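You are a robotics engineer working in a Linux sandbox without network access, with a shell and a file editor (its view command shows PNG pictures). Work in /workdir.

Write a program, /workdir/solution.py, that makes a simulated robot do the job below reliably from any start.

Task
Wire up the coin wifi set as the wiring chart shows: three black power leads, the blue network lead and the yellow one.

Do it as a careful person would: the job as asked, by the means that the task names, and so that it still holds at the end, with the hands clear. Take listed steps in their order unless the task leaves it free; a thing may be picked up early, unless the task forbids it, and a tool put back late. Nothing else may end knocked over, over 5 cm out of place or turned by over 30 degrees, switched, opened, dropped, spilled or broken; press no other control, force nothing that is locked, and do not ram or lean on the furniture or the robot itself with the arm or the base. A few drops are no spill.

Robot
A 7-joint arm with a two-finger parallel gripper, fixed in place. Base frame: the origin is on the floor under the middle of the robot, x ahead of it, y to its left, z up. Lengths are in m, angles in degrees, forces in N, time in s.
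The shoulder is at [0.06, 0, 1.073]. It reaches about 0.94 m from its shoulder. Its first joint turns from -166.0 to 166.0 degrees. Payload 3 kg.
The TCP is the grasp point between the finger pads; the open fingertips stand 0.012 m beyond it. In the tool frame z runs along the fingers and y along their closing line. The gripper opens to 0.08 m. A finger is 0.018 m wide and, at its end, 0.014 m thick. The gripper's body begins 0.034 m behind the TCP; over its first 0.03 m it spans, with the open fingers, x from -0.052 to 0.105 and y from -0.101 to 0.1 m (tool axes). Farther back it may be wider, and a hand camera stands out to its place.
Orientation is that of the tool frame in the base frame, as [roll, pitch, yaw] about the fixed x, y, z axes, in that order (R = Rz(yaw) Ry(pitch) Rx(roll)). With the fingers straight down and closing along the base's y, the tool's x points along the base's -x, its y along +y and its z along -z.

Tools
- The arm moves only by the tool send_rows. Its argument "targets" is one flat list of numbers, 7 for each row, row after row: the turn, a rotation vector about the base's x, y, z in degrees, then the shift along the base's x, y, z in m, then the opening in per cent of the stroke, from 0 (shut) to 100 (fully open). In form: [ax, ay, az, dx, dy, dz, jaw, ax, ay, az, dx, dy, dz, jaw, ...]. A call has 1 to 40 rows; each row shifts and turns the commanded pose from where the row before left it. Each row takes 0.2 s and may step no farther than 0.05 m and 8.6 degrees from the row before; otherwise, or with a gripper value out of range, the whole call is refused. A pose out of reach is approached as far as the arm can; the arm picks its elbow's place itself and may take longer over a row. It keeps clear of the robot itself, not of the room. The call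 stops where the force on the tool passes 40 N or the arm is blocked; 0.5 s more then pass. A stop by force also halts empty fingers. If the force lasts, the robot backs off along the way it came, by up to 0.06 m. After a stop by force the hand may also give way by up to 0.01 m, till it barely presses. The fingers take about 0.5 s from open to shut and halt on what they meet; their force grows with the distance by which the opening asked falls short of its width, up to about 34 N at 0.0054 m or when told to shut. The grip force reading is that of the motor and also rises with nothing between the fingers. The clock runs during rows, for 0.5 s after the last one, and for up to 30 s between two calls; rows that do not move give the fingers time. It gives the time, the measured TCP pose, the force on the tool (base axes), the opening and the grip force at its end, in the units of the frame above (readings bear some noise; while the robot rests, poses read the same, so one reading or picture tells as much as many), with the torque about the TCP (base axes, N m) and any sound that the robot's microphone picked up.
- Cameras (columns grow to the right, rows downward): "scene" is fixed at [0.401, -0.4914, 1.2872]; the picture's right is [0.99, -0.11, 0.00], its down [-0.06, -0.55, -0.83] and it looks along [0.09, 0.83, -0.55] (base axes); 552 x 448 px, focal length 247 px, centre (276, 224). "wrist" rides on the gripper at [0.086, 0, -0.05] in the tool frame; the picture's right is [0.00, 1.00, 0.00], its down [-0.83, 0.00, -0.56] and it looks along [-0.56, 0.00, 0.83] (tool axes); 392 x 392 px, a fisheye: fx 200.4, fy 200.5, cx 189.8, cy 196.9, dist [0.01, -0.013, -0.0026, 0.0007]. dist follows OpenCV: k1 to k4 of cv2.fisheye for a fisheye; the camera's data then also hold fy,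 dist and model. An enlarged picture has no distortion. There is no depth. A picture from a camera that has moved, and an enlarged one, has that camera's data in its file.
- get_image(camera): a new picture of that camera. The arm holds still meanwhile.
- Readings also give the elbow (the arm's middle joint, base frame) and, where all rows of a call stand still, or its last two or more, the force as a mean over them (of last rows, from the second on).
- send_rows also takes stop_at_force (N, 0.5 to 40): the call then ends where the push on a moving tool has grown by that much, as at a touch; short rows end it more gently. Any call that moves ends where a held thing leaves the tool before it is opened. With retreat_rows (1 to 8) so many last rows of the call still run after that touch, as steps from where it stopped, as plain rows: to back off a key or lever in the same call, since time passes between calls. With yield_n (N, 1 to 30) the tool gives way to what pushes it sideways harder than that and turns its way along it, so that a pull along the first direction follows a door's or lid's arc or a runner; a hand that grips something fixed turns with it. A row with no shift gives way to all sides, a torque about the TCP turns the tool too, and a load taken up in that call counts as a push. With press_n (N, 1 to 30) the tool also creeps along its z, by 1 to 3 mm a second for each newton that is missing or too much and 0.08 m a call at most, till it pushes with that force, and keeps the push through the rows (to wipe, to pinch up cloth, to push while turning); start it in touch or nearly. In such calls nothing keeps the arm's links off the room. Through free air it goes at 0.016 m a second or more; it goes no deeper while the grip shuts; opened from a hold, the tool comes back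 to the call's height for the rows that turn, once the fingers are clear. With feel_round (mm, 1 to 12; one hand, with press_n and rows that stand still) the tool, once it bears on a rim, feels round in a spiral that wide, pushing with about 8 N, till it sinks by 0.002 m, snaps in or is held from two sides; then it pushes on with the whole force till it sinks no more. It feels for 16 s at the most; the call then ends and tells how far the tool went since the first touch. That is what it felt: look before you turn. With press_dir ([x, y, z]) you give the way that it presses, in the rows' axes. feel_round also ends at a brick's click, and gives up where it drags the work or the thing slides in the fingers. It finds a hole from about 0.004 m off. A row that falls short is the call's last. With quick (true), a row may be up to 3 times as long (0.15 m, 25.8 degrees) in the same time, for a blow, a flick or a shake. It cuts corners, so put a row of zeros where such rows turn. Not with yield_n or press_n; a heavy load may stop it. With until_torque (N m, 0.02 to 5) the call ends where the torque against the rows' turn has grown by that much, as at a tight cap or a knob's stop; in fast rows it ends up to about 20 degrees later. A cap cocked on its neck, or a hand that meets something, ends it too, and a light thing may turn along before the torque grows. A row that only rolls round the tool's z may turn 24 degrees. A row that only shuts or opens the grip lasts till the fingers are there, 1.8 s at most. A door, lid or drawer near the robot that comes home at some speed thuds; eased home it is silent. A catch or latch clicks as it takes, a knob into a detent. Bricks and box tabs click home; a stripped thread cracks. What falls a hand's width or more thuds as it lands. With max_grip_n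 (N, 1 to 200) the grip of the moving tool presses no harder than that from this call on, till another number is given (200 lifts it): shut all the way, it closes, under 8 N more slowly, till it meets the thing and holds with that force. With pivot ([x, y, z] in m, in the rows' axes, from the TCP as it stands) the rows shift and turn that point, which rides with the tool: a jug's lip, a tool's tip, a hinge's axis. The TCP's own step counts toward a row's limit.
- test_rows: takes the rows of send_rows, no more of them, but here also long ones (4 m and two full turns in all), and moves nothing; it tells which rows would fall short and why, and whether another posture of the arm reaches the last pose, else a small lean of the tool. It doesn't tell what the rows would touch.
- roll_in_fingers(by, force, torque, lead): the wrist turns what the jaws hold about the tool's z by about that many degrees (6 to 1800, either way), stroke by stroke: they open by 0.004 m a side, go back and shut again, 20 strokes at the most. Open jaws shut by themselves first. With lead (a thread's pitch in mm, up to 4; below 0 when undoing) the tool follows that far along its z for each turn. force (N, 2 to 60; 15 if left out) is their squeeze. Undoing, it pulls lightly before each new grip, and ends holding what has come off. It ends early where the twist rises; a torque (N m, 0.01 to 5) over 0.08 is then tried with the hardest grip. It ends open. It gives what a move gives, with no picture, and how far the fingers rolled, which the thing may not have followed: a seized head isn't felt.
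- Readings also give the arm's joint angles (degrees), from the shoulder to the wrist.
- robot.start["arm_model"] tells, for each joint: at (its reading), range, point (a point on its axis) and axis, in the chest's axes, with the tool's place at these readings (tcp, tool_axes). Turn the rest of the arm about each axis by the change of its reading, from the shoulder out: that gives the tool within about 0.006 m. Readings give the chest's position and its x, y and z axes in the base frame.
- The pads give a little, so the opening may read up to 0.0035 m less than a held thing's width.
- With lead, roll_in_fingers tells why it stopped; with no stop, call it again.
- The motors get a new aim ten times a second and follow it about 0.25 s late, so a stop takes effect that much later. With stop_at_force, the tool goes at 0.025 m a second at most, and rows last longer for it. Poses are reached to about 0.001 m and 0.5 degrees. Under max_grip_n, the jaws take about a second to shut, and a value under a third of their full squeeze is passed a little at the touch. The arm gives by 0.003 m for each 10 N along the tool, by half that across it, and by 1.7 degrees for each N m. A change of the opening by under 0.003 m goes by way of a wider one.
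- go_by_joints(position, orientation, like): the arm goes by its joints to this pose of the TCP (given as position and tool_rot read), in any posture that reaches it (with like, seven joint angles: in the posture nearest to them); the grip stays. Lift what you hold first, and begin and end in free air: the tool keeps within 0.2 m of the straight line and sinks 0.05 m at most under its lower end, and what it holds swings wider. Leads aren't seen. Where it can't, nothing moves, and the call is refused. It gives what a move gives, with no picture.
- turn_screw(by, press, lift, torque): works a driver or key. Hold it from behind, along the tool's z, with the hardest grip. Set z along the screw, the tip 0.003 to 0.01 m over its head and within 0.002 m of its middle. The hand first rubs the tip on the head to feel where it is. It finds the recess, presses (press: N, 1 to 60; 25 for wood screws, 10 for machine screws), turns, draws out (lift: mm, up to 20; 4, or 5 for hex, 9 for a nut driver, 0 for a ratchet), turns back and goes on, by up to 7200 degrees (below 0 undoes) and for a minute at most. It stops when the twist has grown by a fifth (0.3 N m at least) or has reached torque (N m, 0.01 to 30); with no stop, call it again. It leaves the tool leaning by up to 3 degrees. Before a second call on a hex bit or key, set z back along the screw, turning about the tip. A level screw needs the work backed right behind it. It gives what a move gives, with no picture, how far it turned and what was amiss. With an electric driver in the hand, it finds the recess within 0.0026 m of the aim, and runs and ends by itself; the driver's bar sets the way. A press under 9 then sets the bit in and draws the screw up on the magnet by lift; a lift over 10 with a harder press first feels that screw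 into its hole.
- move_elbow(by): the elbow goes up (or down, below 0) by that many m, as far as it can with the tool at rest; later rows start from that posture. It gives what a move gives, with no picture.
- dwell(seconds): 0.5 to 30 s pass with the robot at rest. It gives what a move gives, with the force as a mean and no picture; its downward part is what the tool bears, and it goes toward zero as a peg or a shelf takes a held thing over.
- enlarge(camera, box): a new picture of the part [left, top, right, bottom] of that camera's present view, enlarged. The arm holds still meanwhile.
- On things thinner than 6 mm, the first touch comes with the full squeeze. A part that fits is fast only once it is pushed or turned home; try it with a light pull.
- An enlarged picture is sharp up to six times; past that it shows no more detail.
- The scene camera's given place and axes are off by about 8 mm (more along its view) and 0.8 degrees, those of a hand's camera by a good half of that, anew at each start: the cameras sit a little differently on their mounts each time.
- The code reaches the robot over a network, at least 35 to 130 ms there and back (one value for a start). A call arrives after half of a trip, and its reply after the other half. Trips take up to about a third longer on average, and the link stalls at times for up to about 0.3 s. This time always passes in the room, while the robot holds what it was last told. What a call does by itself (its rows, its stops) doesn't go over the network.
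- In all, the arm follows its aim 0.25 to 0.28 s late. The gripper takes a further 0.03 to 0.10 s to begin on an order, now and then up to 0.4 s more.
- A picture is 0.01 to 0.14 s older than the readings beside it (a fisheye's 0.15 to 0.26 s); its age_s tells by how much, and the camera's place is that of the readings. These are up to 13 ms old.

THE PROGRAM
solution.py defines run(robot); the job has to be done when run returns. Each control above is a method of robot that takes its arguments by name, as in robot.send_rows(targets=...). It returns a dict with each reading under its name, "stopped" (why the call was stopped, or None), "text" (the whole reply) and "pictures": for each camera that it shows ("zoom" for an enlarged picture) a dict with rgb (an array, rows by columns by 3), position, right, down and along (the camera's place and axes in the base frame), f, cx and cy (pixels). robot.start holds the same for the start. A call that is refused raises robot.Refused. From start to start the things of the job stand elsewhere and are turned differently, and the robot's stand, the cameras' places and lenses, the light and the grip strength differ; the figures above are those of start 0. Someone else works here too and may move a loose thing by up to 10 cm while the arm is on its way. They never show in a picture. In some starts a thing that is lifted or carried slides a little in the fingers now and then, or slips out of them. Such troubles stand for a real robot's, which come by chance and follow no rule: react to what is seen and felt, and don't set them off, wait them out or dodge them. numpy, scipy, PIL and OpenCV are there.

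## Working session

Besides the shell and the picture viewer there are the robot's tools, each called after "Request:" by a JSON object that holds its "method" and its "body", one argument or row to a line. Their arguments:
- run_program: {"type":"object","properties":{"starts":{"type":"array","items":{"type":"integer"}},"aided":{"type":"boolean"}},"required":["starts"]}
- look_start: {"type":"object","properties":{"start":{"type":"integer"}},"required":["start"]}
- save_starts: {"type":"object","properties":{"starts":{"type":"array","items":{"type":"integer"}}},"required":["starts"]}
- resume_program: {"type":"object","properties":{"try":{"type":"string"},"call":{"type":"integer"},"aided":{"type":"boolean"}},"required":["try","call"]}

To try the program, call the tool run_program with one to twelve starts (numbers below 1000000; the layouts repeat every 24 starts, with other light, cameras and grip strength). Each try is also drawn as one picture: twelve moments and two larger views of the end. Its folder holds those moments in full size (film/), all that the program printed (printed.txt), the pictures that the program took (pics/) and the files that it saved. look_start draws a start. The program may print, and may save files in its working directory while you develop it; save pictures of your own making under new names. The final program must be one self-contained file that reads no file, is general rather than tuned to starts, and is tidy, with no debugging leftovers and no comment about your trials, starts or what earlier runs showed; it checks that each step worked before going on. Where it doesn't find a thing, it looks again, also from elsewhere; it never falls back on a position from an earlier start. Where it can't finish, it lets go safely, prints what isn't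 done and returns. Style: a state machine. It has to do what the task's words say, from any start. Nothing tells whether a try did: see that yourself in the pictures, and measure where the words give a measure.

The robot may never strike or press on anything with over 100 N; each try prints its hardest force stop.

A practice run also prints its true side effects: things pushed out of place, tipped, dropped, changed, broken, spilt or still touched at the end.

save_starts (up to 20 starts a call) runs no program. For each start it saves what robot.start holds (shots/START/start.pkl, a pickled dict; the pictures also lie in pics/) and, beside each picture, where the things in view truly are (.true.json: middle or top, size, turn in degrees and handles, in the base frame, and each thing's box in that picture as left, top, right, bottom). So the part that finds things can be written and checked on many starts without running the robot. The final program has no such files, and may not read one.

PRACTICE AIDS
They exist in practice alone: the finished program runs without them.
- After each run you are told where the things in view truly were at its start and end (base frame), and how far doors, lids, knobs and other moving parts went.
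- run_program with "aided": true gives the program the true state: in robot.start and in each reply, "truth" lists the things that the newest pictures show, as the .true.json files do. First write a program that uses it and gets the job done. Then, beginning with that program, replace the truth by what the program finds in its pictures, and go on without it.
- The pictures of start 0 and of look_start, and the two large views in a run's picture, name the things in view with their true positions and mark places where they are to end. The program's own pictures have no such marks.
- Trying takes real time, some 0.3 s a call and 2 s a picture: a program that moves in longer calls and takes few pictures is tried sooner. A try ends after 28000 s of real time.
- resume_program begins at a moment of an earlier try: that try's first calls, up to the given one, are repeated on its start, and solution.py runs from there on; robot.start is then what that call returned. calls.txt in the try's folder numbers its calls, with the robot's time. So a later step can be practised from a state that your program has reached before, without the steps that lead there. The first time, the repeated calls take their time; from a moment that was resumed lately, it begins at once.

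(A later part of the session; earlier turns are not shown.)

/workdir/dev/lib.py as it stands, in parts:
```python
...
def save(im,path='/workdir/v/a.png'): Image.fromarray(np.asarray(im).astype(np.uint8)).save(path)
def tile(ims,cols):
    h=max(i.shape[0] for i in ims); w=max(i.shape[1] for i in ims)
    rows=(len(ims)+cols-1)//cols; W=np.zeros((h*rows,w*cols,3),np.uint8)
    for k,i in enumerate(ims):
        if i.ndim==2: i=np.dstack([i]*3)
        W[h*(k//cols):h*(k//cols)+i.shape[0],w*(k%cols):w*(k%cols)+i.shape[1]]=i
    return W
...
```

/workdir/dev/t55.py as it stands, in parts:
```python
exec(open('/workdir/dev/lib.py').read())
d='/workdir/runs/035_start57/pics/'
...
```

View /workdir/v/a.png

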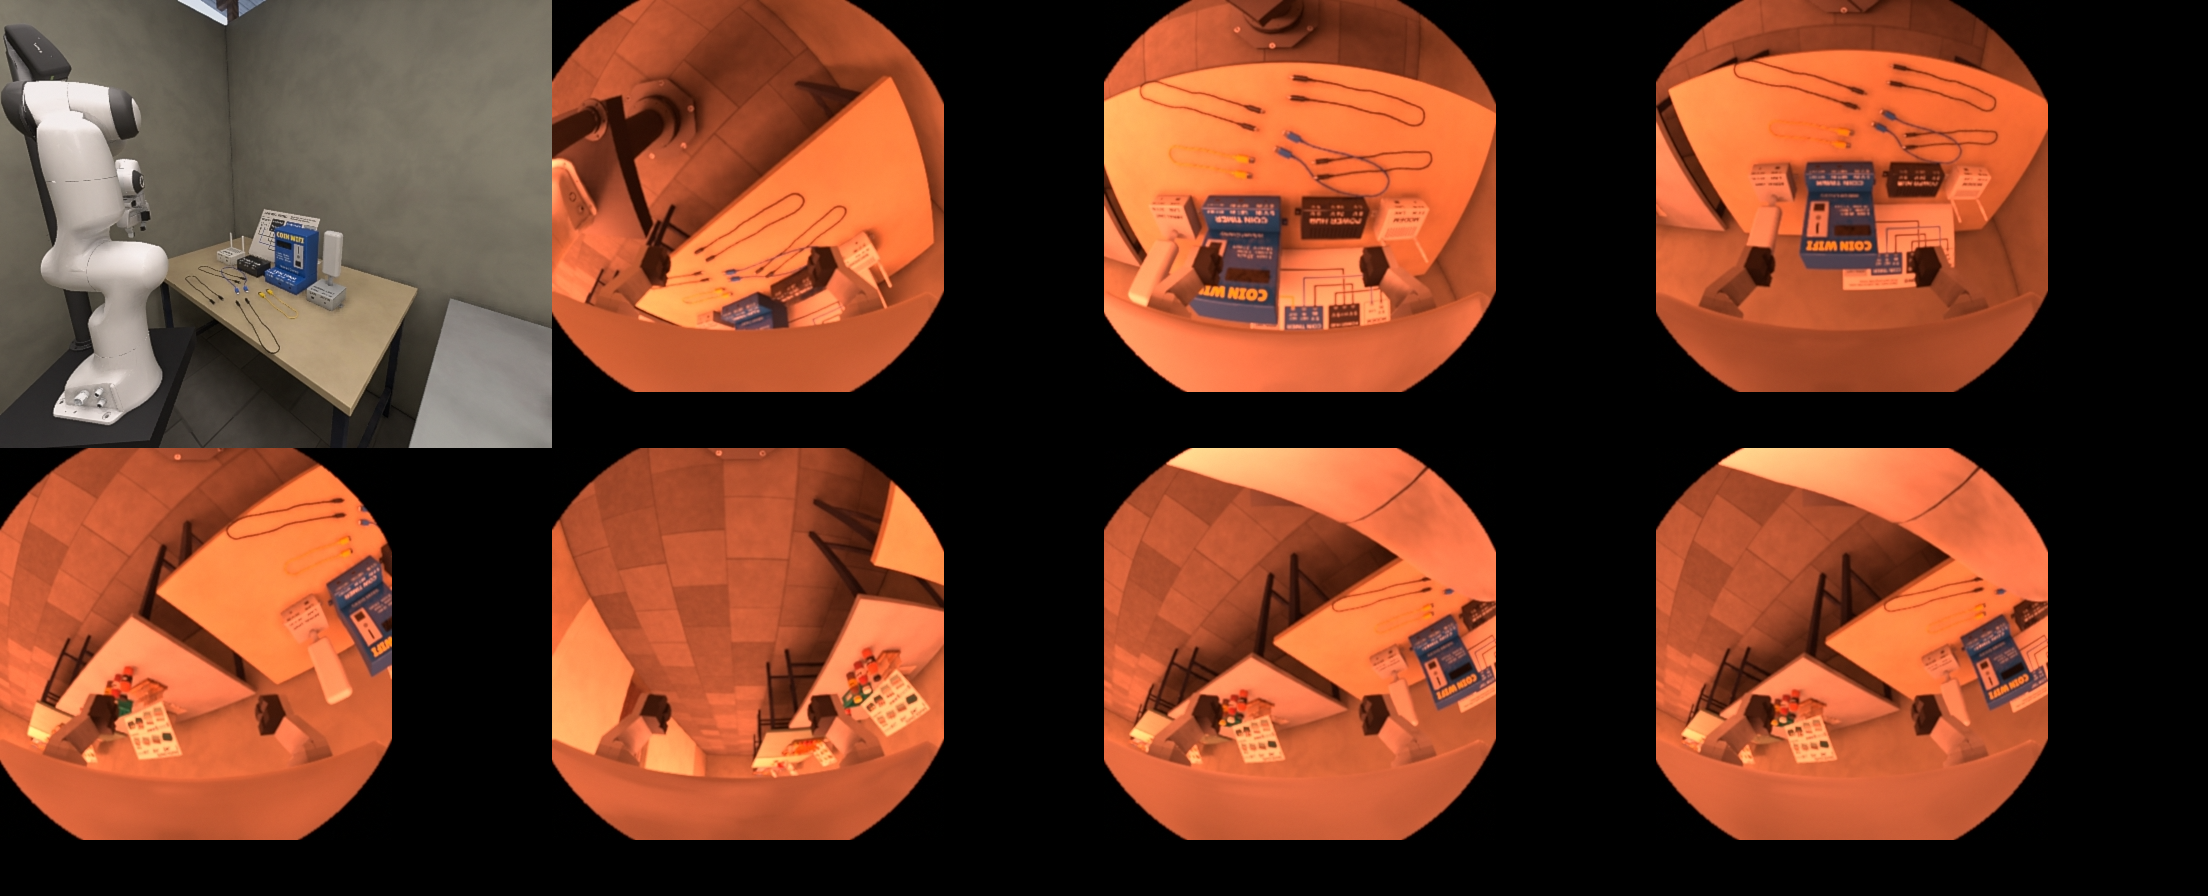

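Request:
{"method": "save_starts", "body": {
  "starts": [1000,1001,1002,1003,1004,1005,1006,1007,1008,1009,1010,1011,1012,1013,1014,1015,1016,1017,1018,1019]
}}

```text
shots/1000: start.pkl, pics/000_scene.true.json, pics/000_wrist.true.json
shots/1001: start.pkl, pics/000_scene.true.json, pics/000_wrist.true.json
shots/1002: start.pkl, pics/000_scene.true.json, pics/000_wrist.true.json
shots/1003: start.pkl, pics/000_scene.true.json, pics/000_wrist.true.json
shots/1004: start.pkl, pics/000_scene.true.json, pics/000_wrist.true.json
shots/1005: start.pkl, pics/000_scene.true.json, pics/000_wrist.true.json
shots/1006: start.pkl, pics/000_scene.true.json, pics/000_wrist.true.json
shots/1007: start.pkl, pics/000_scene.true.json, pics/000_wrist.true.json
shots/1008: start.pkl, pics/000_scene.true.json, pics/000_wrist.true.json
shots/1009: start.pkl, pics/000_scene.true.json, pics/000_wrist.true.json
shots/1010: start.pkl, pics/000_scene.true.json, pics/000_wrist.true.json
shots/1011: start.pkl, pics/000_scene.true.json, pics/000_wrist.true.json
shots/1012: start.pkl, pics/000_scene.true.json, pics/000_wrist.true.json
shots/1013: start.pkl, pics/000_scene.true.json, pics/000_wrist.true.json
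shots/1014: start.pkl, pics/000_scene.true.json, pics/000_wrist.true.json
shots/1015: start.pkl, pics/000_scene.true.json, pics/000_wrist.true.json
shots/1016: start.pkl, pics/000_scene.true.json, pics/000_wrist.true.json
shots/1017: start.pkl, pics/000_scene.true.json, pics/000_wrist.true.json
shots/1018: start.pkl, pics/000_scene.true.json, pics/000_wrist.true.json
shots/1019: start.pkl, pics/000_scene.true.json, pics/000_wrist.true.json
```

Request:
{"method": "save_starts", "body": {
  "starts": [1020,1021,1022,1023,1024,1025,1026,1027,1028,1029,1030,1031,1032,1033,1034,1035,1036,1037,1038,1039]
}}

```text
shots/1020: start.pkl, pics/000_scene.true.json, pics/000_wrist.true.json
shots/1021: start.pkl, pics/000_scene.true.json, pics/000_wrist.true.json
shots/1022: start.pkl, pics/000_scene.true.json, pics/000_wrist.true.json
shots/1023: start.pkl, pics/000_scene.true.json, pics/000_wrist.true.json
shots/1024: start.pkl, pics/000_scene.true.json, pics/000_wrist.true.json
shots/1025: start.pkl, pics/000_scene.true.json, pics/000_wrist.true.json
shots/1026: start.pkl, pics/000_scene.true.json, pics/000_wrist.true.json
shots/1027: start.pkl, pics/000_scene.true.json, pics/000_wrist.true.json
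shots/1028: start.pkl, pics/000_scene.true.json, pics/000_wrist.true.json
shots/1029: start.pkl, pics/000_scene.true.json, pics/000_wrist.true.json
shots/1030: start.pkl, pics/000_scene.true.json, pics/000_wrist.true.json
shots/1031: start.pkl, pics/000_scene.true.json, pics/000_wrist.true.json
shots/1032: start.pkl, pics/000_scene.true.json, pics/000_wrist.true.json
shots/1033: start.pkl, pics/000_scene.true.json, pics/000_wrist.true.json
shots/1034: start.pkl, pics/000_scene.true.json, pics/000_wrist.true.json
shots/1035: start.pkl, pics/000_scene.true.json, pics/000_wrist.true.json
shots/1036: start.pkl, pics/000_scene.true.json, pics/000_wrist.true.json
shots/1037: start.pkl, pics/000_scene.true.json, pics/000_wrist.true.json
shots/1038: start.pkl, pics/000_scene.true.json, pics/000_wrist.true.json
shots/1039: start.pkl, pics/000_scene.true.json, pics/000_wrist.true.json
```

```bash
cd /workdir && cat src/d_sockets.py src/e_sheet.py; cat src/c_arm.py
```

```text
# ---------------------------------------------------------------- sockets

# The set, left to right: each socket's kind and its place along the row.
SOCKETS = {
    "modem 9 V": ("power", 0.450), "modem LAN": ("net", 0.390),
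    "hub 5 V": ("power", 0.275), "hub 24 V": ("power", 0.225), "hub 9 V": ("power", 0.175),
    "timer 5 V": ("power", 0.060), "timer NET IN": ("net", 0.0), "timer NET OUT": ("net", -0.060),
    "aerial LAN": ("net", -0.177), "aerial 24 V": ("power", -0.233),
}
SOCKET_Z = 0.025
HOLE = {"power": (0.0033, 0.0033), "net": (0.0066, 0.0046)}      # half width and half height


def hole_outline(kind):
    """Points on a hole's edge with their outward normals, side by side in four equal groups."""
    a, b = HOLE[kind]
    if kind == "power":
        t = np.radians(np.arange(32) * 11.25 - 39.375)
        normals = np.c_[np.cos(t), np.sin(t)]
        return normals * a, normals
    normals = np.repeat([[1.0, 0], [0, 1], [-1, 0], [0, -1]], 8, axis=0)
    along = np.tile(np.linspace(-0.75, 0.75, 8), 4)[:, None] * normals[:, ::-1]
    return (normals + along) * [a, b], normals


def face_picture(view, row, centre, half, res):
    """Log brightness of the face plane round centre (row frame): columns run along y, rows along z."""
    ny, nz = int(half[0] / res), int(half[1] / res)
    y, z = np.meshgrid(np.arange(-ny, ny + 1) * res, np.arange(-nz, nz + 1) * res)
    light = view.rgb[..., :2].astype(np.float32) @ np.float32([0.7, 0.3])
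    return view.sample(row.world(centre + np.stack([0 * y, y, z], -1)), light), np.array([ny, nz])


def hole_response(face, kind, res):
    """How well a dark hole with a lighter rim fits at each pixel, judged by its weakest side."""
    g = cv2.GaussianBlur(np.log(face + 12), (0, 0), 0.0003 / res)
    gy, gz = (cv2.Sobel(g, cv2.CV_32F, *d, scale=0.000125 / res) for d in ((1, 0), (0, 1)))
    points, normals = hole_outline(kind)
    sides, r = [], int(0.008 / res)
    for side in np.arange(32).reshape(4, 8):
        slope = normals[side].mean(0)
        kernel = np.zeros((2 * r + 1, 2 * r + 1), np.float32)
        np.add.at(kernel, tuple(np.round(points[side] / res + r).astype(int).T[::-1]), 1 / 8)
        edge = cv2.filter2D(float(slope[0]) * gy + float(slope[1]) * gz, -1, kernel)
        sides.append(cv2.dilate(edge, np.ones((3, 3))))
    return 0.75 * np.min(sides, axis=0) + 0.25 * np.mean(sides, axis=0)


def centre_hole(view, row, centre, kind):
    """The hole's middle on the face plane from its edge, to a fraction of a pixel; None if no edge fits."""
    res = 0.0001
    face, mid = face_picture(view, row, centre, (0.010, 0.008), res)
    face = cv2.GaussianBlur(face, (0, 0), 1.5)
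    points, normals = hole_outline(kind)
    t = np.arange(-14, 15) * res
    at = (points[:, None] + normals[:, None] * t[:, None]) / res + mid
    slope = np.gradient(ndimage.map_coordinates(face, [at[..., 1], at[..., 0]], order=1), axis=1)
    weight = np.maximum(slope - 0.6 * slope.max(1, keepdims=True), 0) + 1e-9
    edge = (weight * t).sum(1) / weight.sum(1)
    A = np.c_[normals, normals ** 2]
    fit = least_squares(lambda q: (A @ q - edge) / 0.00015, np.zeros(4), loss="cauchy", x_scale=0.001)
    if np.mean(abs(fit.fun) < 2) < 0.75:
        return None
    return centre + np.r_[0, fit.x[:2]]


def find_sockets(view, row, expected, reach):
    """Pixels of the sockets of one device, each within reach of its expected place (row frame)."""
    res, maps = 0.0004, {}
    for name, centre in expected.items():
        face, mid = face_picture(view, row, centre, (reach + 0.012, reach + 0.010), res)
        maps[name] = hole_response(face, SOCKETS[name][0], res)
    total = sum(np.sqrt(cv2.dilate(m, np.ones((11, 11))).clip(0, 0.6)) for m in maps.values())
    y, z = np.meshgrid(np.arange(total.shape[1]) - mid[0], np.arange(total.shape[0]) - mid[1])
    total[np.maximum(abs(y), abs(z)) > reach / res] = 0
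    best = np.unravel_index(cv2.GaussianBlur(total, (0, 0), 2).argmax(), total.shape)
    found = {}
    for name, m in maps.items():
        m = np.where(np.hypot(y - y[best], z - z[best]) < 0.005 / res, cv2.GaussianBlur(m, (0, 0), 1), 0)
        k = np.unravel_index(m.argmax(), m.shape)
        centre = expected[name] + np.array([0, y[k], z[k]]) * res
        for _ in range(2):
            if centre is not None:
                centre = centre_hole(view, row, centre, SOCKETS[name][0])
        if m[k] > 0.06 and centre is not None:
            found[name] = view.pixel(row.world(centre))
    return found


def socket_place(name):
    return np.array([0.0, SOCKETS[name][1], SOCKET_Z])


def adjust(sightings, row):
    """Row frame and camera mount that best explain the sockets' pixels; also the misses in mm."""
    def misses(q):
        frame, out = Frame(row.o + q[6:9], row.yaw + np.degrees(q[9])), []
        for view, name, uv in sightings:
            p = frame.world(socket_place(name))
            out.append((view.remount(q).pixel(p) - uv) / view.f * np.linalg.norm(p - view.p) * 1000)
        return frame, np.ravel(out)

    def residuals(q):
        frame, miss = misses(q)
        return np.r_[miss / 0.2, q[:3] / 0.005, q[3:6] / 0.01, (frame.o[2] - TABLE_Z) / 0.005]

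    q = least_squares(residuals, np.zeros(10), loss="soft_l1", x_scale=0.001).x
    frame, miss = misses(q)
    return frame, q[:6], np.linalg.norm(miss.reshape(-1, 2), axis=1)


# ---------------------------------------------------------------- the table seen from above

TABLE_EDGE = -0.30      # the table's front edge in the row frame
CABLE_Z, PLUG_Z = 0.002, 0.006


def over_wood(rgb, table, res):
    """A picture of the table divided by the bare wood's own colour and shading."""
    a = rgb.astype(np.float32) + 3
    small = cv2.resize(np.dstack([a, table.astype(np.float32)]), None, fx=0.25, fy=0.25, interpolation=cv2.INTER_AREA)
    light, tint, wood = np.log(small[..., 1]), np.log(small[..., 1:3] / small[..., :1]), small[..., 3] > 0.99
    if wood.any():
        wood &= light > np.percentile(light[wood], 70) - 0.5
        wood &= abs(tint - np.median(tint[wood], axis=0)).max(2) < 0.10
    small *= (cv2.erode(wood.astype(np.float32), np.ones((3, 3))) + 1e-4 * wood)[..., None]
    small = cv2.GaussianBlur(small, (0, 0), 0.002 / res) + 0.02 * cv2.GaussianBlur(small, (0, 0), 0.008 / res)
    small += 1e-4 * small.mean((0, 1)) + 1e-12
    return a / cv2.resize(small[..., :3] / small[..., 3:], a.shape[1::-1])


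class Sheet:
    """Enlarged pictures from one place, laid on the table in the row frame and sorted by colour."""

    def __init__(self, views, row, lo, hi, res):
        self.lo, self.res, self.eye = np.array(lo, float), res, row.local(views[0].p)
        self.shape = tuple(int(n) for n in np.ceil((np.array(hi) - lo) / res))
        x = self.lo[0] + np.arange(self.shape[0])[:, None] * res
        table = ((x > TABLE_EDGE + 0.003) & (x < -0.001)).astype(np.float32)
        total, weight = np.zeros(self.shape + (3,), np.float32), np.zeros(self.shape, np.float32)
        for view in views:
            lens = np.array([[view.f, 0, view.cx - 0.5], [0, view.fy, view.cy - 0.5], [0, 0, 1]])
            H = lens @ view.R.T @ np.c_[row.R[:, 1] * res, row.R[:, 0] * res, row.world([*lo, CABLE_Z]) - view.p]
            fade = np.outer(*(ramp(np.minimum(np.arange(n), np.arange(n)[::-1]), 1, 25) for n in view.rgb.shape[:2]))
            rgb, inside = (cv2.warpPerspective(image, H, self.shape[::-1], flags=cv2.INTER_LINEAR | cv2.WARP_INVERSE_MAP)
                           for image in (view.rgb, fade.astype(np.float32)))
            inside *= table
            left, top, width, height = cv2.boundingRect((inside > 0).view(np.uint8))
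            if min(width, height) > 24:
                part = np.s_[top:top + height, left:left + width]
                total[part] += inside[part][..., None] * over_wood(rgb[part], inside[part] > 0, res)
                weight[part] += inside[part]
        self.seen = (weight > 0).astype(np.float32)
        r, g, b = cv2.split((total + 1e-9) / (weight[..., None] + 1e-9))
        cool, warm = ramp(b / r, 1.7, 2.3), (r + g) / 2 - b
        blue, yellow = ramp(b - r, 0.1, 0.5) * cool, ramp(warm, 0.15, 0.55)
        dark, grey = ramp(g, 0.8, 0.45), ramp(b / r, 1.02, 1.22)
        plain = 1 - np.maximum(cool, ramp(warm, 0.1, 0.3))
        black = np.maximum(dark * (0.35 + 0.65 * grey), ramp(b / r, 1.15, 1.3) * ramp(r, 0.9, 0.6)) * plain
        self.ink = {"black": black, "blue": blue, "yellow": yellow}
        self.signed = {name: (ink - 0.5) * self.seen for name, ink in self.ink.items()}
        self.metal = np.maximum(grey * ramp(b, 0.45, 0.7), ramp(np.minimum(r, b), 1.1, 1.3)) * (1 - yellow)
        self.by_blue = cv2.dilate(blue, self.disc(0.02))        # here shadows on the wood are tinted and look like things
        sheen = self.by_blue * ramp(cv2.erode(g, self.disc(0.0015)), 0.35, 0.45)
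        self.thing = np.maximum(np.maximum(black, self.metal) * (1 - sheen), np.maximum(blue, yellow))

    def disc(self, size):
        return cv2.getStructuringElement(cv2.MORPH_ELLIPSE, (int(size / self.res) | 1,) * 2)

    def place(self, index):
        return self.lo + np.asarray(index) * self.res

    def flat(self, points):
        """Where points in the room show on the sheet (x, y)."""
        points = np.asarray(points, float)
        return self.eye[:2] + (points - self.eye)[..., :2] * (self.eye[2] - CABLE_Z) / (self.eye[2] - points[..., 2:])

    def lift(self, xy, z):
        """The point at height z that shows at xy."""
        return np.r_[self.eye[:2] + (xy - self.eye[:2]) * (self.eye[2] - z) / (self.eye[2] - CABLE_Z), z]

    def at(self, layer, xy):
        """Values of a layer at a 2-D grid of places."""
        k = ((xy - self.lo) / self.res).astype(np.float32)
        return cv2.remap(layer, k[..., 1], k[..., 0], cv2.INTER_LINEAR)


# ---------------------------------------------------------------- plugs

def barrel(x0, r0, x1, r1):
    t = np.arange(12) * np.pi / 6
    return np.vstack([np.c_[np.full(12, x), r * np.cos(t), r * np.sin(t)] for x, r in ((x0, r0), (x1, r1))])


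def block(x0, x1, y, z):
    return box_edges(x0, x1, -y, y, -z, z, n=2)


# Each kind's tip, body and boot about the plug's middle, with x towards the tip.
SHAPES = {
    "power": (barrel(0.0135, 0.0027, 0.022, 0.0025), barrel(-0.0135, 0.006, 0.0135, 0.006),
              barrel(-0.023, 0.003, -0.0135, 0.0044)),
    "net": (block(0.013, 0.025, 0.0058, 0.004), block(-0.013, 0.013, 0.0073, 0.0056),
            barrel(-0.023, 0.003, -0.013, 0.0044)),
}
KIND = {"black": "power", "blue": "net", "yellow": "net"}
HALF_WIDTH = {"power": 0.006, "net": 0.0075}


class Plug:
    """A plug's middle and the way that its tip points, in the row frame."""

    def __init__(self, colour, p, yaw, score=0.0):
        self.colour, self.kind, self.p, self.yaw, self.score = colour, KIND[colour], np.array(p, float), wrap(yaw), score

    def parts(self):
        return [self.p + shape @ turn(UP, self.yaw).T for shape in SHAPES[self.kind]]

    def axis(self, back=0.013, ahead=0.013):
        return self.p + np.linspace(-back, ahead, 9)[:, None] * heading(self.yaw)

    def rear(self):
        return self.p - 0.023 * heading(self.yaw)

    def offset(self, other):
        """How far the ends of two plugs lie from each other."""
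        return np.linalg.norm(self.axis() - other.axis(), axis=1).max()


def stencil(sheet, plug):
    """Masks of a plug's tip, its coloured part and the rim round it as the sheet shows them, along its own axes."""
    half = np.round(np.array([0.036, 0.019]) / sheet.res).astype(int)
    masks = []
    for part in plug.parts():
        k = (sheet.flat(part) - sheet.flat(plug.p)) @ turn(UP, plug.yaw)[:2, :2] / sheet.res + half
        fine = np.zeros(3 * (2 * half + 1), np.uint8)
        cv2.fillConvexPoly(fine, cv2.convexHull(np.round(3 * k[:, ::-1] + 1).astype(np.int32)), 1)
        masks.append(cv2.resize(fine.astype(np.float32), None, fx=1 / 3, fy=1 / 3, interpolation=cv2.INTER_AREA))
    tip, body, boot = masks
    solid = np.maximum(body, boot)
    away = cv2.distanceTransform((np.maximum(solid, tip) < 0.5).astype(np.uint8), cv2.DIST_L2, 3) * sheet.res
    u, v = (np.indices(tip.shape) - half[:, None, None]) * sheet.res
    rim = (away < 0.0035) * (1 - np.maximum(solid, tip)) * (u > u[boot > 0.5].min() + 0.001)
    return tip * (1 - solid), solid, rim.astype(np.float32), u, v


def fit_plug(sheet, plug, reach=0.008, swing=18):
    """The plug moved to where its outline fits the sheet best, with a score from 0 to about 1."""
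    for shift, angles in ((reach, np.arange(-swing, swing + 1, 6)), (0.003, np.arange(-4, 5, 1.0))):
        tip, solid, rim, u, v = stencil(sheet, plug)
        middle, n = sheet.flat(plug.p), int(shift / sheet.res)
        grid = (np.dstack(np.indices(np.add(tip.shape, 2 * n))) - np.array(tip.shape) // 2 - n) * sheet.res
        fits = []
        for angle in angles:
            xy = middle + grid @ turn(UP, plug.yaw + angle)[:2, :2].T
            fit = cv2.matchTemplate(sheet.at(sheet.signed[plug.colour], xy), solid - 0.9 * rim, cv2.TM_CCORR) / solid.sum()
            if plug.kind == "power":
                fit += 0.2 * cv2.matchTemplate(sheet.at(sheet.metal, xy), tip / tip.sum(), cv2.TM_CCORR)
            fits.append(fit)
        fits = np.array(fits)
        weight = np.maximum(fits - fits.max() + 0.01, 0)
        a, i, j = ndimage.center_of_mass(weight)
        yaw = plug.yaw + np.interp(a, np.arange(len(angles)), angles)
        middle = middle + turn(UP, yaw)[:2, :2] @ (np.array([i, j]) - n) * sheet.res
        plug = Plug(plug.colour, sheet.lift(middle, plug.p[2]), yaw)
    xy = middle + np.dstack([u, v]) @ turn(UP, plug.yaw)[:2, :2].T
    colour, metal, seen = (sheet.at(layer, xy) for layer in (sheet.ink[plug.colour], sheet.metal, sheet.seen))

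    def share(layer, mask):
        return float((layer * mask).sum() / ((mask * (0.2 + 0.8 * seen)).sum() + 1e-6))

    flanks = [share(colour, solid * (side * v > 0.003) * (end * u > 0)) for side in (-1, 1) for end in (-1, 1)]
    around, ahead = (share(ramp(colour, 0.4, 0.7), mask) for mask in (rim, rim * (u > 0.014)))
    plug.score = (0.6 * share(colour, solid) + 0.4 * np.sort(flanks)[:2].mean() + 0.3 * share(colour, solid * (u < -0.017))
                  + 0.5 * min(share(metal, tip), 0.4) + 0.15 * ramp(around, 0.02, 0) - 0.6 * around - 0.3 * ahead - 0.5)
    return plug


def find_plugs(sheet, colour, count, taken=()):
    """Up to count loose plugs of a colour, the clearest first; taken are plugs already known."""
    step = 0.002 / sheet.res
    ink = cv2.resize(sheet.ink[colour], None, fx=1 / step, fy=1 / step, interpolation=cv2.INTER_AREA)
    grid, width = (np.dstack(np.indices((17, 17))) - 8) * 0.002, HALF_WIDTH[KIND[colour]]
    best, way = np.zeros_like(ink), np.zeros_like(ink)
    for yaw in range(0, 180, 15):
        u, v = abs(grid @ turn(UP, yaw)[:2, :2]).transpose(2, 0, 1)
        core = ramp(u, 0.014, 0.012) * ramp(v, width + 0.0005, width - 0.0015)
        rim = ramp(u, 0.014, 0.012) * ramp(abs(v - width - 0.003), 0.003, 0.001)
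        fit = cv2.filter2D(ink, -1, (core / core.sum() - 0.5 * rim / rim.sum()).astype(np.float32))
        way[fit > best], best = yaw, np.maximum(best, fit)
    peaks = np.argwhere((best == cv2.dilate(best, np.ones((5, 5)))) & (best > 0.4))
    fits = []
    for i, j in sorted(peaks, key=lambda k: -best[tuple(k)])[:2 * count + len(taken) + 4]:
        p = sheet.lift(sheet.place((np.array([i, j]) + 0.5) * step), PLUG_Z)
        fits += [fit_plug(sheet, Plug(colour, p, way[i, j] + flip)) for flip in (0, 180)]
    found = []
    for plug in sorted(fits, key=lambda f: -f.score):
        others = [sheet.flat(other.axis(0.02, 0.016)) for other in (*taken, *found)]
        if plug.score > 0.31 and all(cKDTree(o).query(sheet.flat(plug.axis(0.008, 0.008)))[0].min() > 0.007 for o in others):
            found.append(plug)
    return found[:count]


# ---------------------------------------------------------------- the arm

CAMERA = np.array([0.086, 0.0, -0.05])      # in the tool frame
SHOULDER = np.array([0.06, 0.0, 1.073])
WRIST = 0.207, 0.088                        # from the TCP back along the fingers, and from there towards the shoulder
SPAN = 0.706                                # from the shoulder to the wrist, with the elbow still a little bent
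STROKE = 0.08


class Arm:
    """Moves the hand to poses given as a place and (yaw, pitch, roll) in its frame, and takes pictures."""

    def __init__(self, robot):
        self.robot, self.mount, self.opening, self.heard = robot, np.zeros(6), STROKE, ""
        self.frame, self.angles = Frame(np.zeros(3), 0), np.zeros(3)
        self.note(robot.start)

    def note(self, reply):
        self.reply, self.gap, self.stopped = reply, reply["finger_gap"], reply.get("stopped")
        self.heard += str(reply.get("heard", ""))
        self.work_in(self.frame)

    def work_in(self, frame):
        self.frame, self.p = frame, frame.local(self.reply["position"])
        self.R = frame.R.T @ Rot.from_euler("xyz", self.reply["tool_rot"], degrees=True).as_matrix()
        self.force = np.array(self.reply.get("mean force", self.reply["contact_force"])) @ frame.R
        yaw, roll, pitch = Rot.from_matrix(self.R @ np.diag([-1.0, 1.0, -1.0])).as_euler("ZXY", degrees=True)
        self.angles = np.array([self.angles[0] + wrap(yaw - self.angles[0]), -pitch, roll])

    def wrist_middle(self, p):
        """The yaw in the middle of those that the hand can take at p."""
        return bearing(self.frame.world([p[0], p[1], 0]) - SHOULDER) + 33 - self.frame.yaw

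    def wrist_yaw(self, p, yaw):
        """The turn count of yaw that lies within the wrist's range at p."""
        return self.wrist_middle(p) + wrap(yaw - self.wrist_middle(p))

    def strain(self, p, yaw):
        """From 0 to 1: how near yaw is to the end of the wrist's range at p."""
        return ramp(abs(wrap(yaw - self.wrist_middle(p))), 150, 180)

    def reaches(self, p, angles, more=0.0):
        along = hand_axes(*angles)[:, 2]
        out = p - WRIST[0] * along - self.frame.local(SHOULDER)
        return np.linalg.norm(out - WRIST[1] * unit(out - (out @ along) * along)) < SPAN + more

    def relax(self):
        """Bring the elbow and wrist back, in free air, if a far turn of the hand has swung them aside."""
        if abs(self.reply["joint angles"][2]) > 20 or abs(self.reply["joint angles"][4]) > 90:
            way = bearing(self.frame.world(self.p) - SHOULDER)
            like = [way, 0, 0, 100, 0, 100, wrap(way - self.angles[0] - self.frame.yaw)]
            try:
                self.note(self.robot.go_by_joints(position=self.reply["position"], orientation=self.reply["tool_rot"], like=like))
            except self.robot.Refused:
                pass

    def rows(self, stops, step=0.035, spin=7.5):
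        """Rows that lead through the stops, each a place and its angles, without ever stretching the arm out."""
        p, angles, out = self.p, self.angles, []
        for q, b in stops:
            q, b = np.array(q, float), angles if b is None else np.array(b, float)
            while not self.reaches(q, b, 0.009):
                q += 0.002 * unit(self.frame.local(SHOULDER) - q)
            n = int(np.ceil(max(np.linalg.norm(q - p) / step, np.linalg.norm(b - angles) / spin, 1)))
            axes = [hand_axes(*a) for a in np.linspace(angles, b, n + 1)]
            out += [np.r_[Rot.from_matrix(R1 @ R0.T).as_rotvec(degrees=True), (q - p) / n]
                    for R0, R1 in zip(axes, axes[1:])]
            p, angles = q, b
        return out

    def targets(self, rows):
        rows = (np.reshape(rows, (-1, 2, 3)) @ self.frame.R.T).reshape(-1, 6)
        return np.c_[rows, np.full(len(rows), self.opening * 100 / STROKE)]

    def can_follow(self, stops):
        """Whether the joints allow this way from where the hand is."""
        return "would fall short" not in self.robot.test_rows(targets=self.targets(self.rows(stops, 0.1, 15)).ravel().tolist())

    def send(self, rows, **options):
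        """Run rows; False if they were stopped or fell short."""
        rows = self.targets(rows)
        for k in range(0, len(rows), 20):
            aim = self.p + rows[k:k + 20, 3:6].sum(0) @ self.frame.R
            self.note(self.robot.send_rows(targets=rows[k:k + 20].ravel().tolist(), **options))
            if self.stopped or np.linalg.norm(aim - self.p) > 0.015:
                return False
        return True

    def move(self, p, angles=None, step=0.035, spin=7.5, **options):
        return self.send(self.rows([(p, angles)], step, spin), **options)

    def settle(self, p, angles, tolerance=0.0005):
        """Take out what is left of the error after a move."""
        for _ in range(4):
            if np.linalg.norm(p - self.p) < tolerance and abs(angles - self.angles).max() < 0.6:
                break
            if not self.move(p, angles, step=0.004):
                return False
        return True

    def press(self, way, force, rows, **options):
        """Creep along way until the hand pushes with that force."""
        return self.send(np.zeros((rows, 6)), press_n=force, press_dir=(self.frame.R @ way).tolist(), **options)

    def grip(self, opening, force=200):
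        self.opening = opening
        self.send(np.zeros((2, 6)), max_grip_n=force)

    def rest(self, seconds=0.5):
        self.note(self.robot.dwell(seconds=seconds))

    def look(self):
        self.rest()
        return View(self.robot.get_image(camera="wrist")["pictures"]["wrist"], self.mount)

    def zoom(self, wide, points):
        """An enlarged picture of the smallest square of the wide view that holds the points."""
        def window(rays):
            q = unit(rays).reshape(-1, 3) @ wide.R
            q = q[:, :2] / np.maximum(q[:, 2:], 0.2)
            return np.r_[(q.min(0) + q.max(0)) / 2, np.ptp(q, axis=0).max()]

        points, corners = self.frame.world(points), np.array([[-1, -1], [1, -1], [-1, 1], [1, 1]])
        wanted, middle = window(points - wide.p), wide.pixel(points).reshape(-1, 2).mean(0)
        q = least_squares(lambda q: window(wide.ray(q[:2] + q[2] * corners)) - wanted, np.r_[middle, 15]).x
        size = np.array(wide.rgb.shape[1::-1])
        box = np.round(q[:2].clip(10, size - 10) + max(q[2], 10) * corners[[0, 3]]).clip(0, size)
        return View(self.robot.enlarge(camera="wrist", box=box.astype(int).ravel().tolist())["pictures"]["zoom"], self.mount)
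```

```bash
cd /workdir && cat > dev/t56.py <<'E'
exec(open('/workdir/dev/lib.py').read())
ds=sorted(glob.glob('/workdir/shots/1???'))
ims=[];ims2=[]
for d in ds:
    a=np.array(Image.open(d+'/pics/000_wrist.png').convert('RGB')); s=np.array(Image.open(d+'/pics/000_scene.png').convert('RGB'))
    print(d[-4:], a[350:375,150:240].reshape(-1,3).mean(0).round(), s.reshape(-1,3).mean(0).round())
    im=cv2.resize(a,(196,196),interpolation=cv2.INTER_AREA); cv2.putText(im,d[-4:],(2,14),0,.5,(0,255,0),1); ims.append(np.vstack([im,cv2.resize(s,(196,159),interpolation=cv2.INTER_AREA)]))
save(tile(ims,10))
for d in sorted(glob.glob('/workdir/runs/035*')):
    a=np.array(Image.open(d+'/pics/000_wrist.png').convert('RGB')); print(d[-7:],a[350:375,150:240].reshape(-1,3).mean(0).round())
E
python3 dev/t56.py
```

```text
1000 [127. 116. 101.] [121. 114. 103.]
1001 [98. 91. 77.] [114. 106.  92.]
1002 [128. 119.  99.] [111. 109. 100.]
1003 [93. 96. 88.] [106. 111. 107.]
1004 [92. 88. 72.] [111. 105.  88.]
1005 [101.  96.  85.] [118. 116. 106.]
1006 [162. 152. 129.] [135. 129. 108.]
1007 [128. 115.  97.] [135. 128. 111.]
1008 [114. 111.  97.] [125. 124. 110.]
1009 [103.  97.  82.] [111. 109.  97.]
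1010 [124. 112.  92.] [112. 107.  89.]
1011 [99. 94. 78.] [123. 124. 110.]
1012 [107. 105.  94.] [122. 121. 111.]
1013 [140. 143. 134.] [125. 124. 111.]
1014 [113. 101.  83.] [118. 114. 100.]
1015 [112. 104.  88.] [120. 116. 104.]
1016 [127. 121. 101.] [123. 117.  98.]
1017 [116. 112.  97.] [120. 120. 109.]
1018 [ 99. 104.  97.] [115. 116. 108.]
1019 [89. 89. 82.] [110. 111. 103.]
1020 [122. 122. 104.] [115. 112.  97.]
1021 [118. 115. 100.] [116. 109.  97.]
1022 [112. 115. 102.] [110. 116. 110.]
1023 [98. 94. 83.] [117. 110.  94.]
1024 [102.  95.  80.] [116. 111.  97.]
1025 [107. 114.  99.] [108. 105.  93.]
1026 [100.  99.  89.] [130. 125. 107.]
1027 [137. 133. 110.] [126. 124. 109.]
1028 [89. 86. 74.] [108. 105.  93.]
1029 [121. 118. 100.] [113. 106.  88.]
1030 [157. 155. 145.] [120. 119. 108.]
1031 [92. 91. 80.] [115. 106.  91.]
1032 [78. 74. 61.] [114. 107.  90.]
1033 [112. 108.  95.] [108. 105.  96.]
1034 [100.  98.  87.] [107. 102.  92.]
1035 [122. 121. 108.] [136. 131. 123.]
1036 [117. 115.  99.] [134. 128. 113.]
1037 [124. 117.  99.] [125. 120. 102.]
1038 [120. 118. 102.] [113. 110.  96.]
1039 [112. 102.  83.] [124. 116.  99.]
start48 [99. 95. 82.]
start49 [149. 140. 119.]
start50 [87. 87. 75.]
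start51 [121. 114.  89.]
start52 [112. 110. 104.]
start53 [119. 107.  85.]
start54 [112. 112.  98.]
start55 [101.  95.  85.]
start56 [124. 122. 108.]
start57 [195.  89.  49.]
start58 [124. 115.  95.]
start59 [134. 125. 109.]
```

View /workdir/v/a.png

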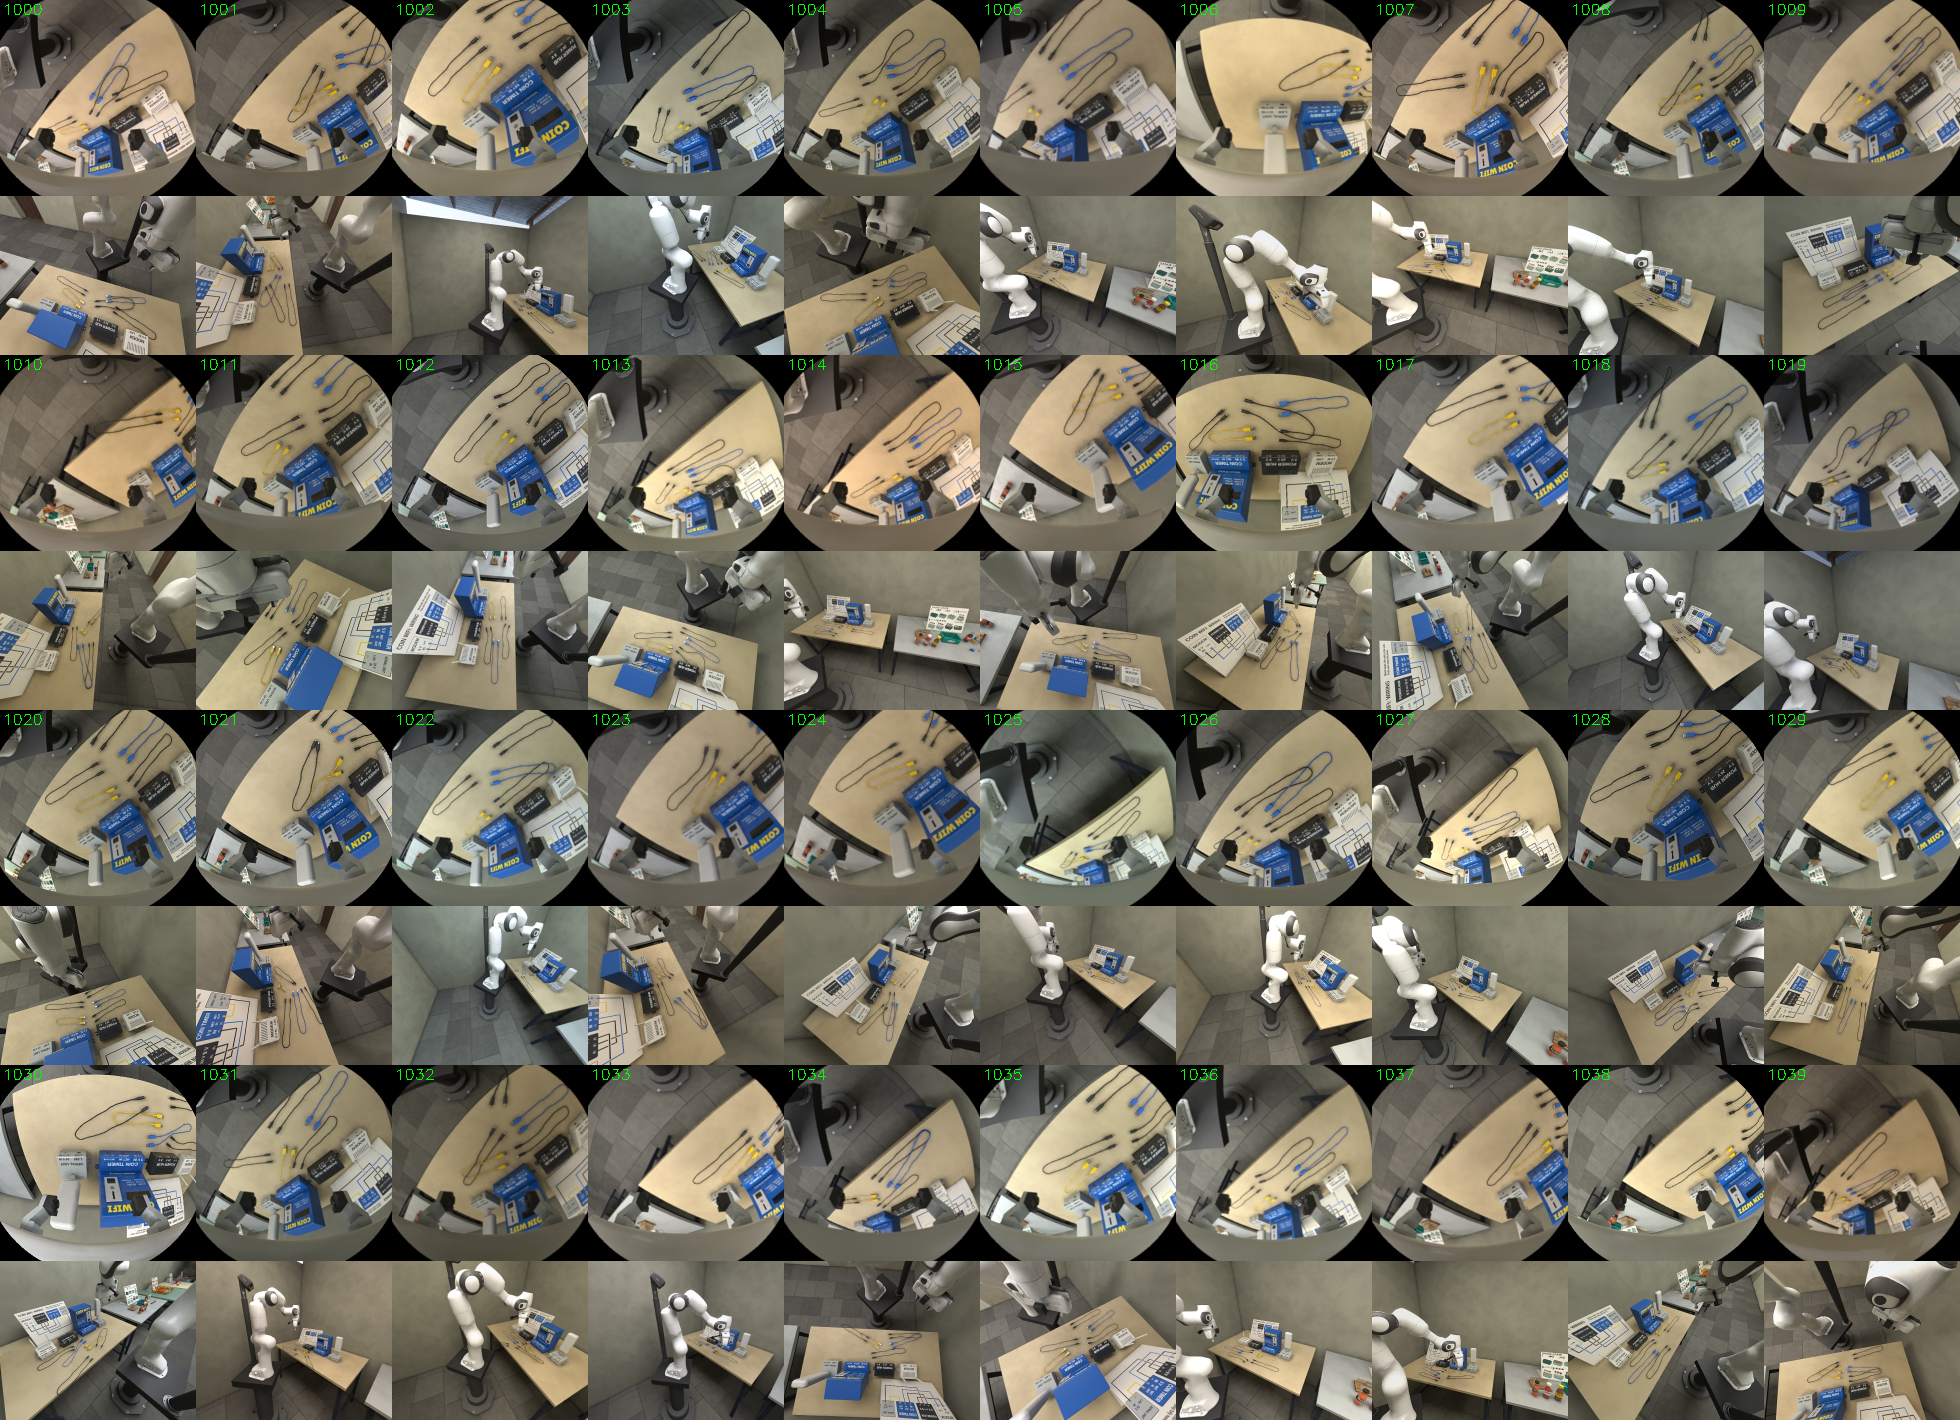

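Request:
{"method": "save_starts", "body": {
  "starts": [1040,1041,1042,1043,1044,1045,1046,1047,1048,1049,1050,1051,1052,1053,1054,1055,1056,1057,1058,1059]
}}

```text
shots/1040: start.pkl, pics/000_scene.true.json, pics/000_wrist.true.json
shots/1041: start.pkl, pics/000_scene.true.json, pics/000_wrist.true.json
shots/1042: start.pkl, pics/000_scene.true.json, pics/000_wrist.true.json
shots/1043: start.pkl, pics/000_scene.true.json, pics/000_wrist.true.json
shots/1044: start.pkl, pics/000_scene.true.json, pics/000_wrist.true.json
shots/1045: start.pkl, pics/000_scene.true.json, pics/000_wrist.true.json
shots/1046: start.pkl, pics/000_scene.true.json, pics/000_wrist.true.json
shots/1047: start.pkl, pics/000_scene.true.json, pics/000_wrist.true.json
shots/1048: start.pkl, pics/000_scene.true.json, pics/000_wrist.true.json
shots/1049: start.pkl, pics/000_scene.true.json, pics/000_wrist.true.json
shots/1050: start.pkl, pics/000_scene.true.json, pics/000_wrist.true.json
shots/1051: start.pkl, pics/000_scene.true.json, pics/000_wrist.true.json
shots/1052: start.pkl, pics/000_scene.true.json, pics/000_wrist.true.json
shots/1053: start.pkl, pics/000_scene.true.json, pics/000_wrist.true.json
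shots/1054: start.pkl, pics/000_scene.true.json, pics/000_wrist.true.json
shots/1055: start.pkl, pics/000_scene.true.json, pics/000_wrist.true.json
shots/1056: start.pkl, pics/000_scene.true.json, pics/000_wrist.true.json
shots/1057: start.pkl, pics/000_scene.true.json, pics/000_wrist.true.json
shots/1058: start.pkl, pics/000_scene.true.json, pics/000_wrist.true.json
shots/1059: start.pkl, pics/000_scene.true.json, pics/000_wrist.true.json
```

Request:
{"method": "save_starts", "body": {
  "starts": [1060,1061,1062,1063,1064,1065,1066,1067,1068,1069,1070,1071,1072,1073,1074,1075,1076,1077,1078,1079]
}}

```text
shots/1060: start.pkl, pics/000_scene.true.json, pics/000_wrist.true.json
shots/1061: start.pkl, pics/000_scene.true.json, pics/000_wrist.true.json
shots/1062: start.pkl, pics/000_scene.true.json, pics/000_wrist.true.json
shots/1063: start.pkl, pics/000_scene.true.json, pics/000_wrist.true.json
shots/1064: start.pkl, pics/000_scene.true.json, pics/000_wrist.true.json
shots/1065: start.pkl, pics/000_scene.true.json, pics/000_wrist.true.json
shots/1066: start.pkl, pics/000_scene.true.json, pics/000_wrist.true.json
shots/1067: start.pkl, pics/000_scene.true.json, pics/000_wrist.true.json
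shots/1068: start.pkl, pics/000_scene.true.json, pics/000_wrist.true.json
shots/1069: start.pkl, pics/000_scene.true.json, pics/000_wrist.true.json
shots/1070: start.pkl, pics/000_scene.true.json, pics/000_wrist.true.json
shots/1071: start.pkl, pics/000_scene.true.json, pics/000_wrist.true.json
shots/1072: start.pkl, pics/000_scene.true.json, pics/000_wrist.true.json
shots/1073: start.pkl, pics/000_scene.true.json, pics/000_wrist.true.json
shots/1074: start.pkl, pics/000_scene.true.json, pics/000_wrist.true.json
shots/1075: start.pkl, pics/000_scene.true.json, pics/000_wrist.true.json
shots/1076: start.pkl, pics/000_scene.true.json, pics/000_wrist.true.json
shots/1077: start.pkl, pics/000_scene.true.json, pics/000_wrist.true.json
shots/1078: start.pkl, pics/000_scene.true.json, pics/000_wrist.true.json
shots/1079: start.pkl, pics/000_scene.true.json, pics/000_wrist.true.json
```

Request:
{"method": "save_starts", "body": {
  "starts": [1080,1081,1082,1083,1084,1085,1086,1087,1088,1089,1090,1091,1092,1093,1094,1095,1096,1097,1098,1099]
}}

```text
shots/1080: start.pkl, pics/000_scene.true.json, pics/000_wrist.true.json
shots/1081: start.pkl, pics/000_scene.true.json, pics/000_wrist.true.json
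shots/1082: start.pkl, pics/000_scene.true.json, pics/000_wrist.true.json
shots/1083: start.pkl, pics/000_scene.true.json, pics/000_wrist.true.json
shots/1084: start.pkl, pics/000_scene.true.json, pics/000_wrist.true.json
shots/1085: start.pkl, pics/000_scene.true.json, pics/000_wrist.true.json
shots/1086: start.pkl, pics/000_scene.true.json, pics/000_wrist.true.json
shots/1087: start.pkl, pics/000_scene.true.json, pics/000_wrist.true.json
shots/1088: start.pkl, pics/000_scene.true.json, pics/000_wrist.true.json
shots/1089: start.pkl, pics/000_scene.true.json, pics/000_wrist.true.json
shots/1090: start.pkl, pics/000_scene.true.json, pics/000_wrist.true.json
shots/1091: start.pkl, pics/000_scene.true.json, pics/000_wrist.true.json
shots/1092: start.pkl, pics/000_scene.true.json, pics/000_wrist.true.json
shots/1093: start.pkl, pics/000_scene.true.json, pics/000_wrist.true.json
shots/1094: start.pkl, pics/000_scene.true.json, pics/000_wrist.true.json
shots/1095: start.pkl, pics/000_scene.true.json, pics/000_wrist.true.json
shots/1096: start.pkl, pics/000_scene.true.json, pics/000_wrist.true.json
shots/1097: start.pkl, pics/000_scene.true.json, pics/000_wrist.true.json
shots/1098: start.pkl, pics/000_scene.true.json, pics/000_wrist.true.json
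shots/1099: start.pkl, pics/000_scene.true.json, pics/000_wrist.true.json
```

Request:
{"method": "save_starts", "body": {
  "starts": [1100,1101,1102,1103,1104,1105,1106,1107,1108,1109,1110,1111,1112,1113,1114,1115,1116,1117,1118,1119]
}}

```text
shots/1100: start.pkl, pics/000_scene.true.json, pics/000_wrist.true.json
shots/1101: start.pkl, pics/000_scene.true.json, pics/000_wrist.true.json
shots/1102: start.pkl, pics/000_scene.true.json, pics/000_wrist.true.json
shots/1103: start.pkl, pics/000_scene.true.json, pics/000_wrist.true.json
shots/1104: start.pkl, pics/000_scene.true.json, pics/000_wrist.true.json
shots/1105: start.pkl, pics/000_scene.true.json, pics/000_wrist.true.json
shots/1106: start.pkl, pics/000_scene.true.json, pics/000_wrist.true.json
shots/1107: start.pkl, pics/000_scene.true.json, pics/000_wrist.true.json
shots/1108: start.pkl, pics/000_scene.true.json, pics/000_wrist.true.json
shots/1109: start.pkl, pics/000_scene.true.json, pics/000_wrist.true.json
shots/1110: start.pkl, pics/000_scene.true.json, pics/000_wrist.true.json
shots/1111: start.pkl, pics/000_scene.true.json, pics/000_wrist.true.json
shots/1112: start.pkl, pics/000_scene.true.json, pics/000_wrist.true.json
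shots/1113: start.pkl, pics/000_scene.true.json, pics/000_wrist.true.json
shots/1114: start.pkl, pics/000_scene.true.json, pics/000_wrist.true.json
shots/1115: start.pkl, pics/000_scene.true.json, pics/000_wrist.true.json
shots/1116: start.pkl, pics/000_scene.true.json, pics/000_wrist.true.json
shots/1117: start.pkl, pics/000_scene.true.json, pics/000_wrist.true.json
shots/1118: start.pkl, pics/000_scene.true.json, pics/000_wrist.true.json
shots/1119: start.pkl, pics/000_scene.true.json, pics/000_wrist.true.json
```

Request:
{"method": "save_starts", "body": {
  "starts": [1120,1121,1122,1123,1124,1125,1126,1127,1128,1129,1130,1131,1132,1133,1134,1135,1136,1137,1138,1139]
}}

```text
shots/1120: start.pkl, pics/000_scene.true.json, pics/000_wrist.true.json
shots/1121: start.pkl, pics/000_scene.true.json, pics/000_wrist.true.json
shots/1122: start.pkl, pics/000_scene.true.json, pics/000_wrist.true.json
shots/1123: start.pkl, pics/000_scene.true.json, pics/000_wrist.true.json
shots/1124: start.pkl, pics/000_scene.true.json, pics/000_wrist.true.json
shots/1125: start.pkl, pics/000_scene.true.json, pics/000_wrist.true.json
shots/1126: start.pkl, pics/000_scene.true.json, pics/000_wrist.true.json
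shots/1127: start.pkl, pics/000_scene.true.json, pics/000_wrist.true.json
shots/1128: start.pkl, pics/000_scene.true.json, pics/000_wrist.true.json
shots/1129: start.pkl, pics/000_scene.true.json, pics/000_wrist.true.json
shots/1130: start.pkl, pics/000_scene.true.json, pics/000_wrist.true.json
shots/1131: start.pkl, pics/000_scene.true.json, pics/000_wrist.true.json
shots/1132: start.pkl, pics/000_scene.true.json, pics/000_wrist.true.json
shots/1133: start.pkl, pics/000_scene.true.json, pics/000_wrist.true.json
shots/1134: start.pkl, pics/000_scene.true.json, pics/000_wrist.true.json
shots/1135: start.pkl, pics/000_scene.true.json, pics/000_wrist.true.json
shots/1136: start.pkl, pics/000_scene.true.json, pics/000_wrist.true.json
shots/1137: start.pkl, pics/000_scene.true.json, pics/000_wrist.true.json
shots/1138: start.pkl, pics/000_scene.true.json, pics/000_wrist.true.json
shots/1139: start.pkl, pics/000_scene.true.json, pics/000_wrist.true.json
```

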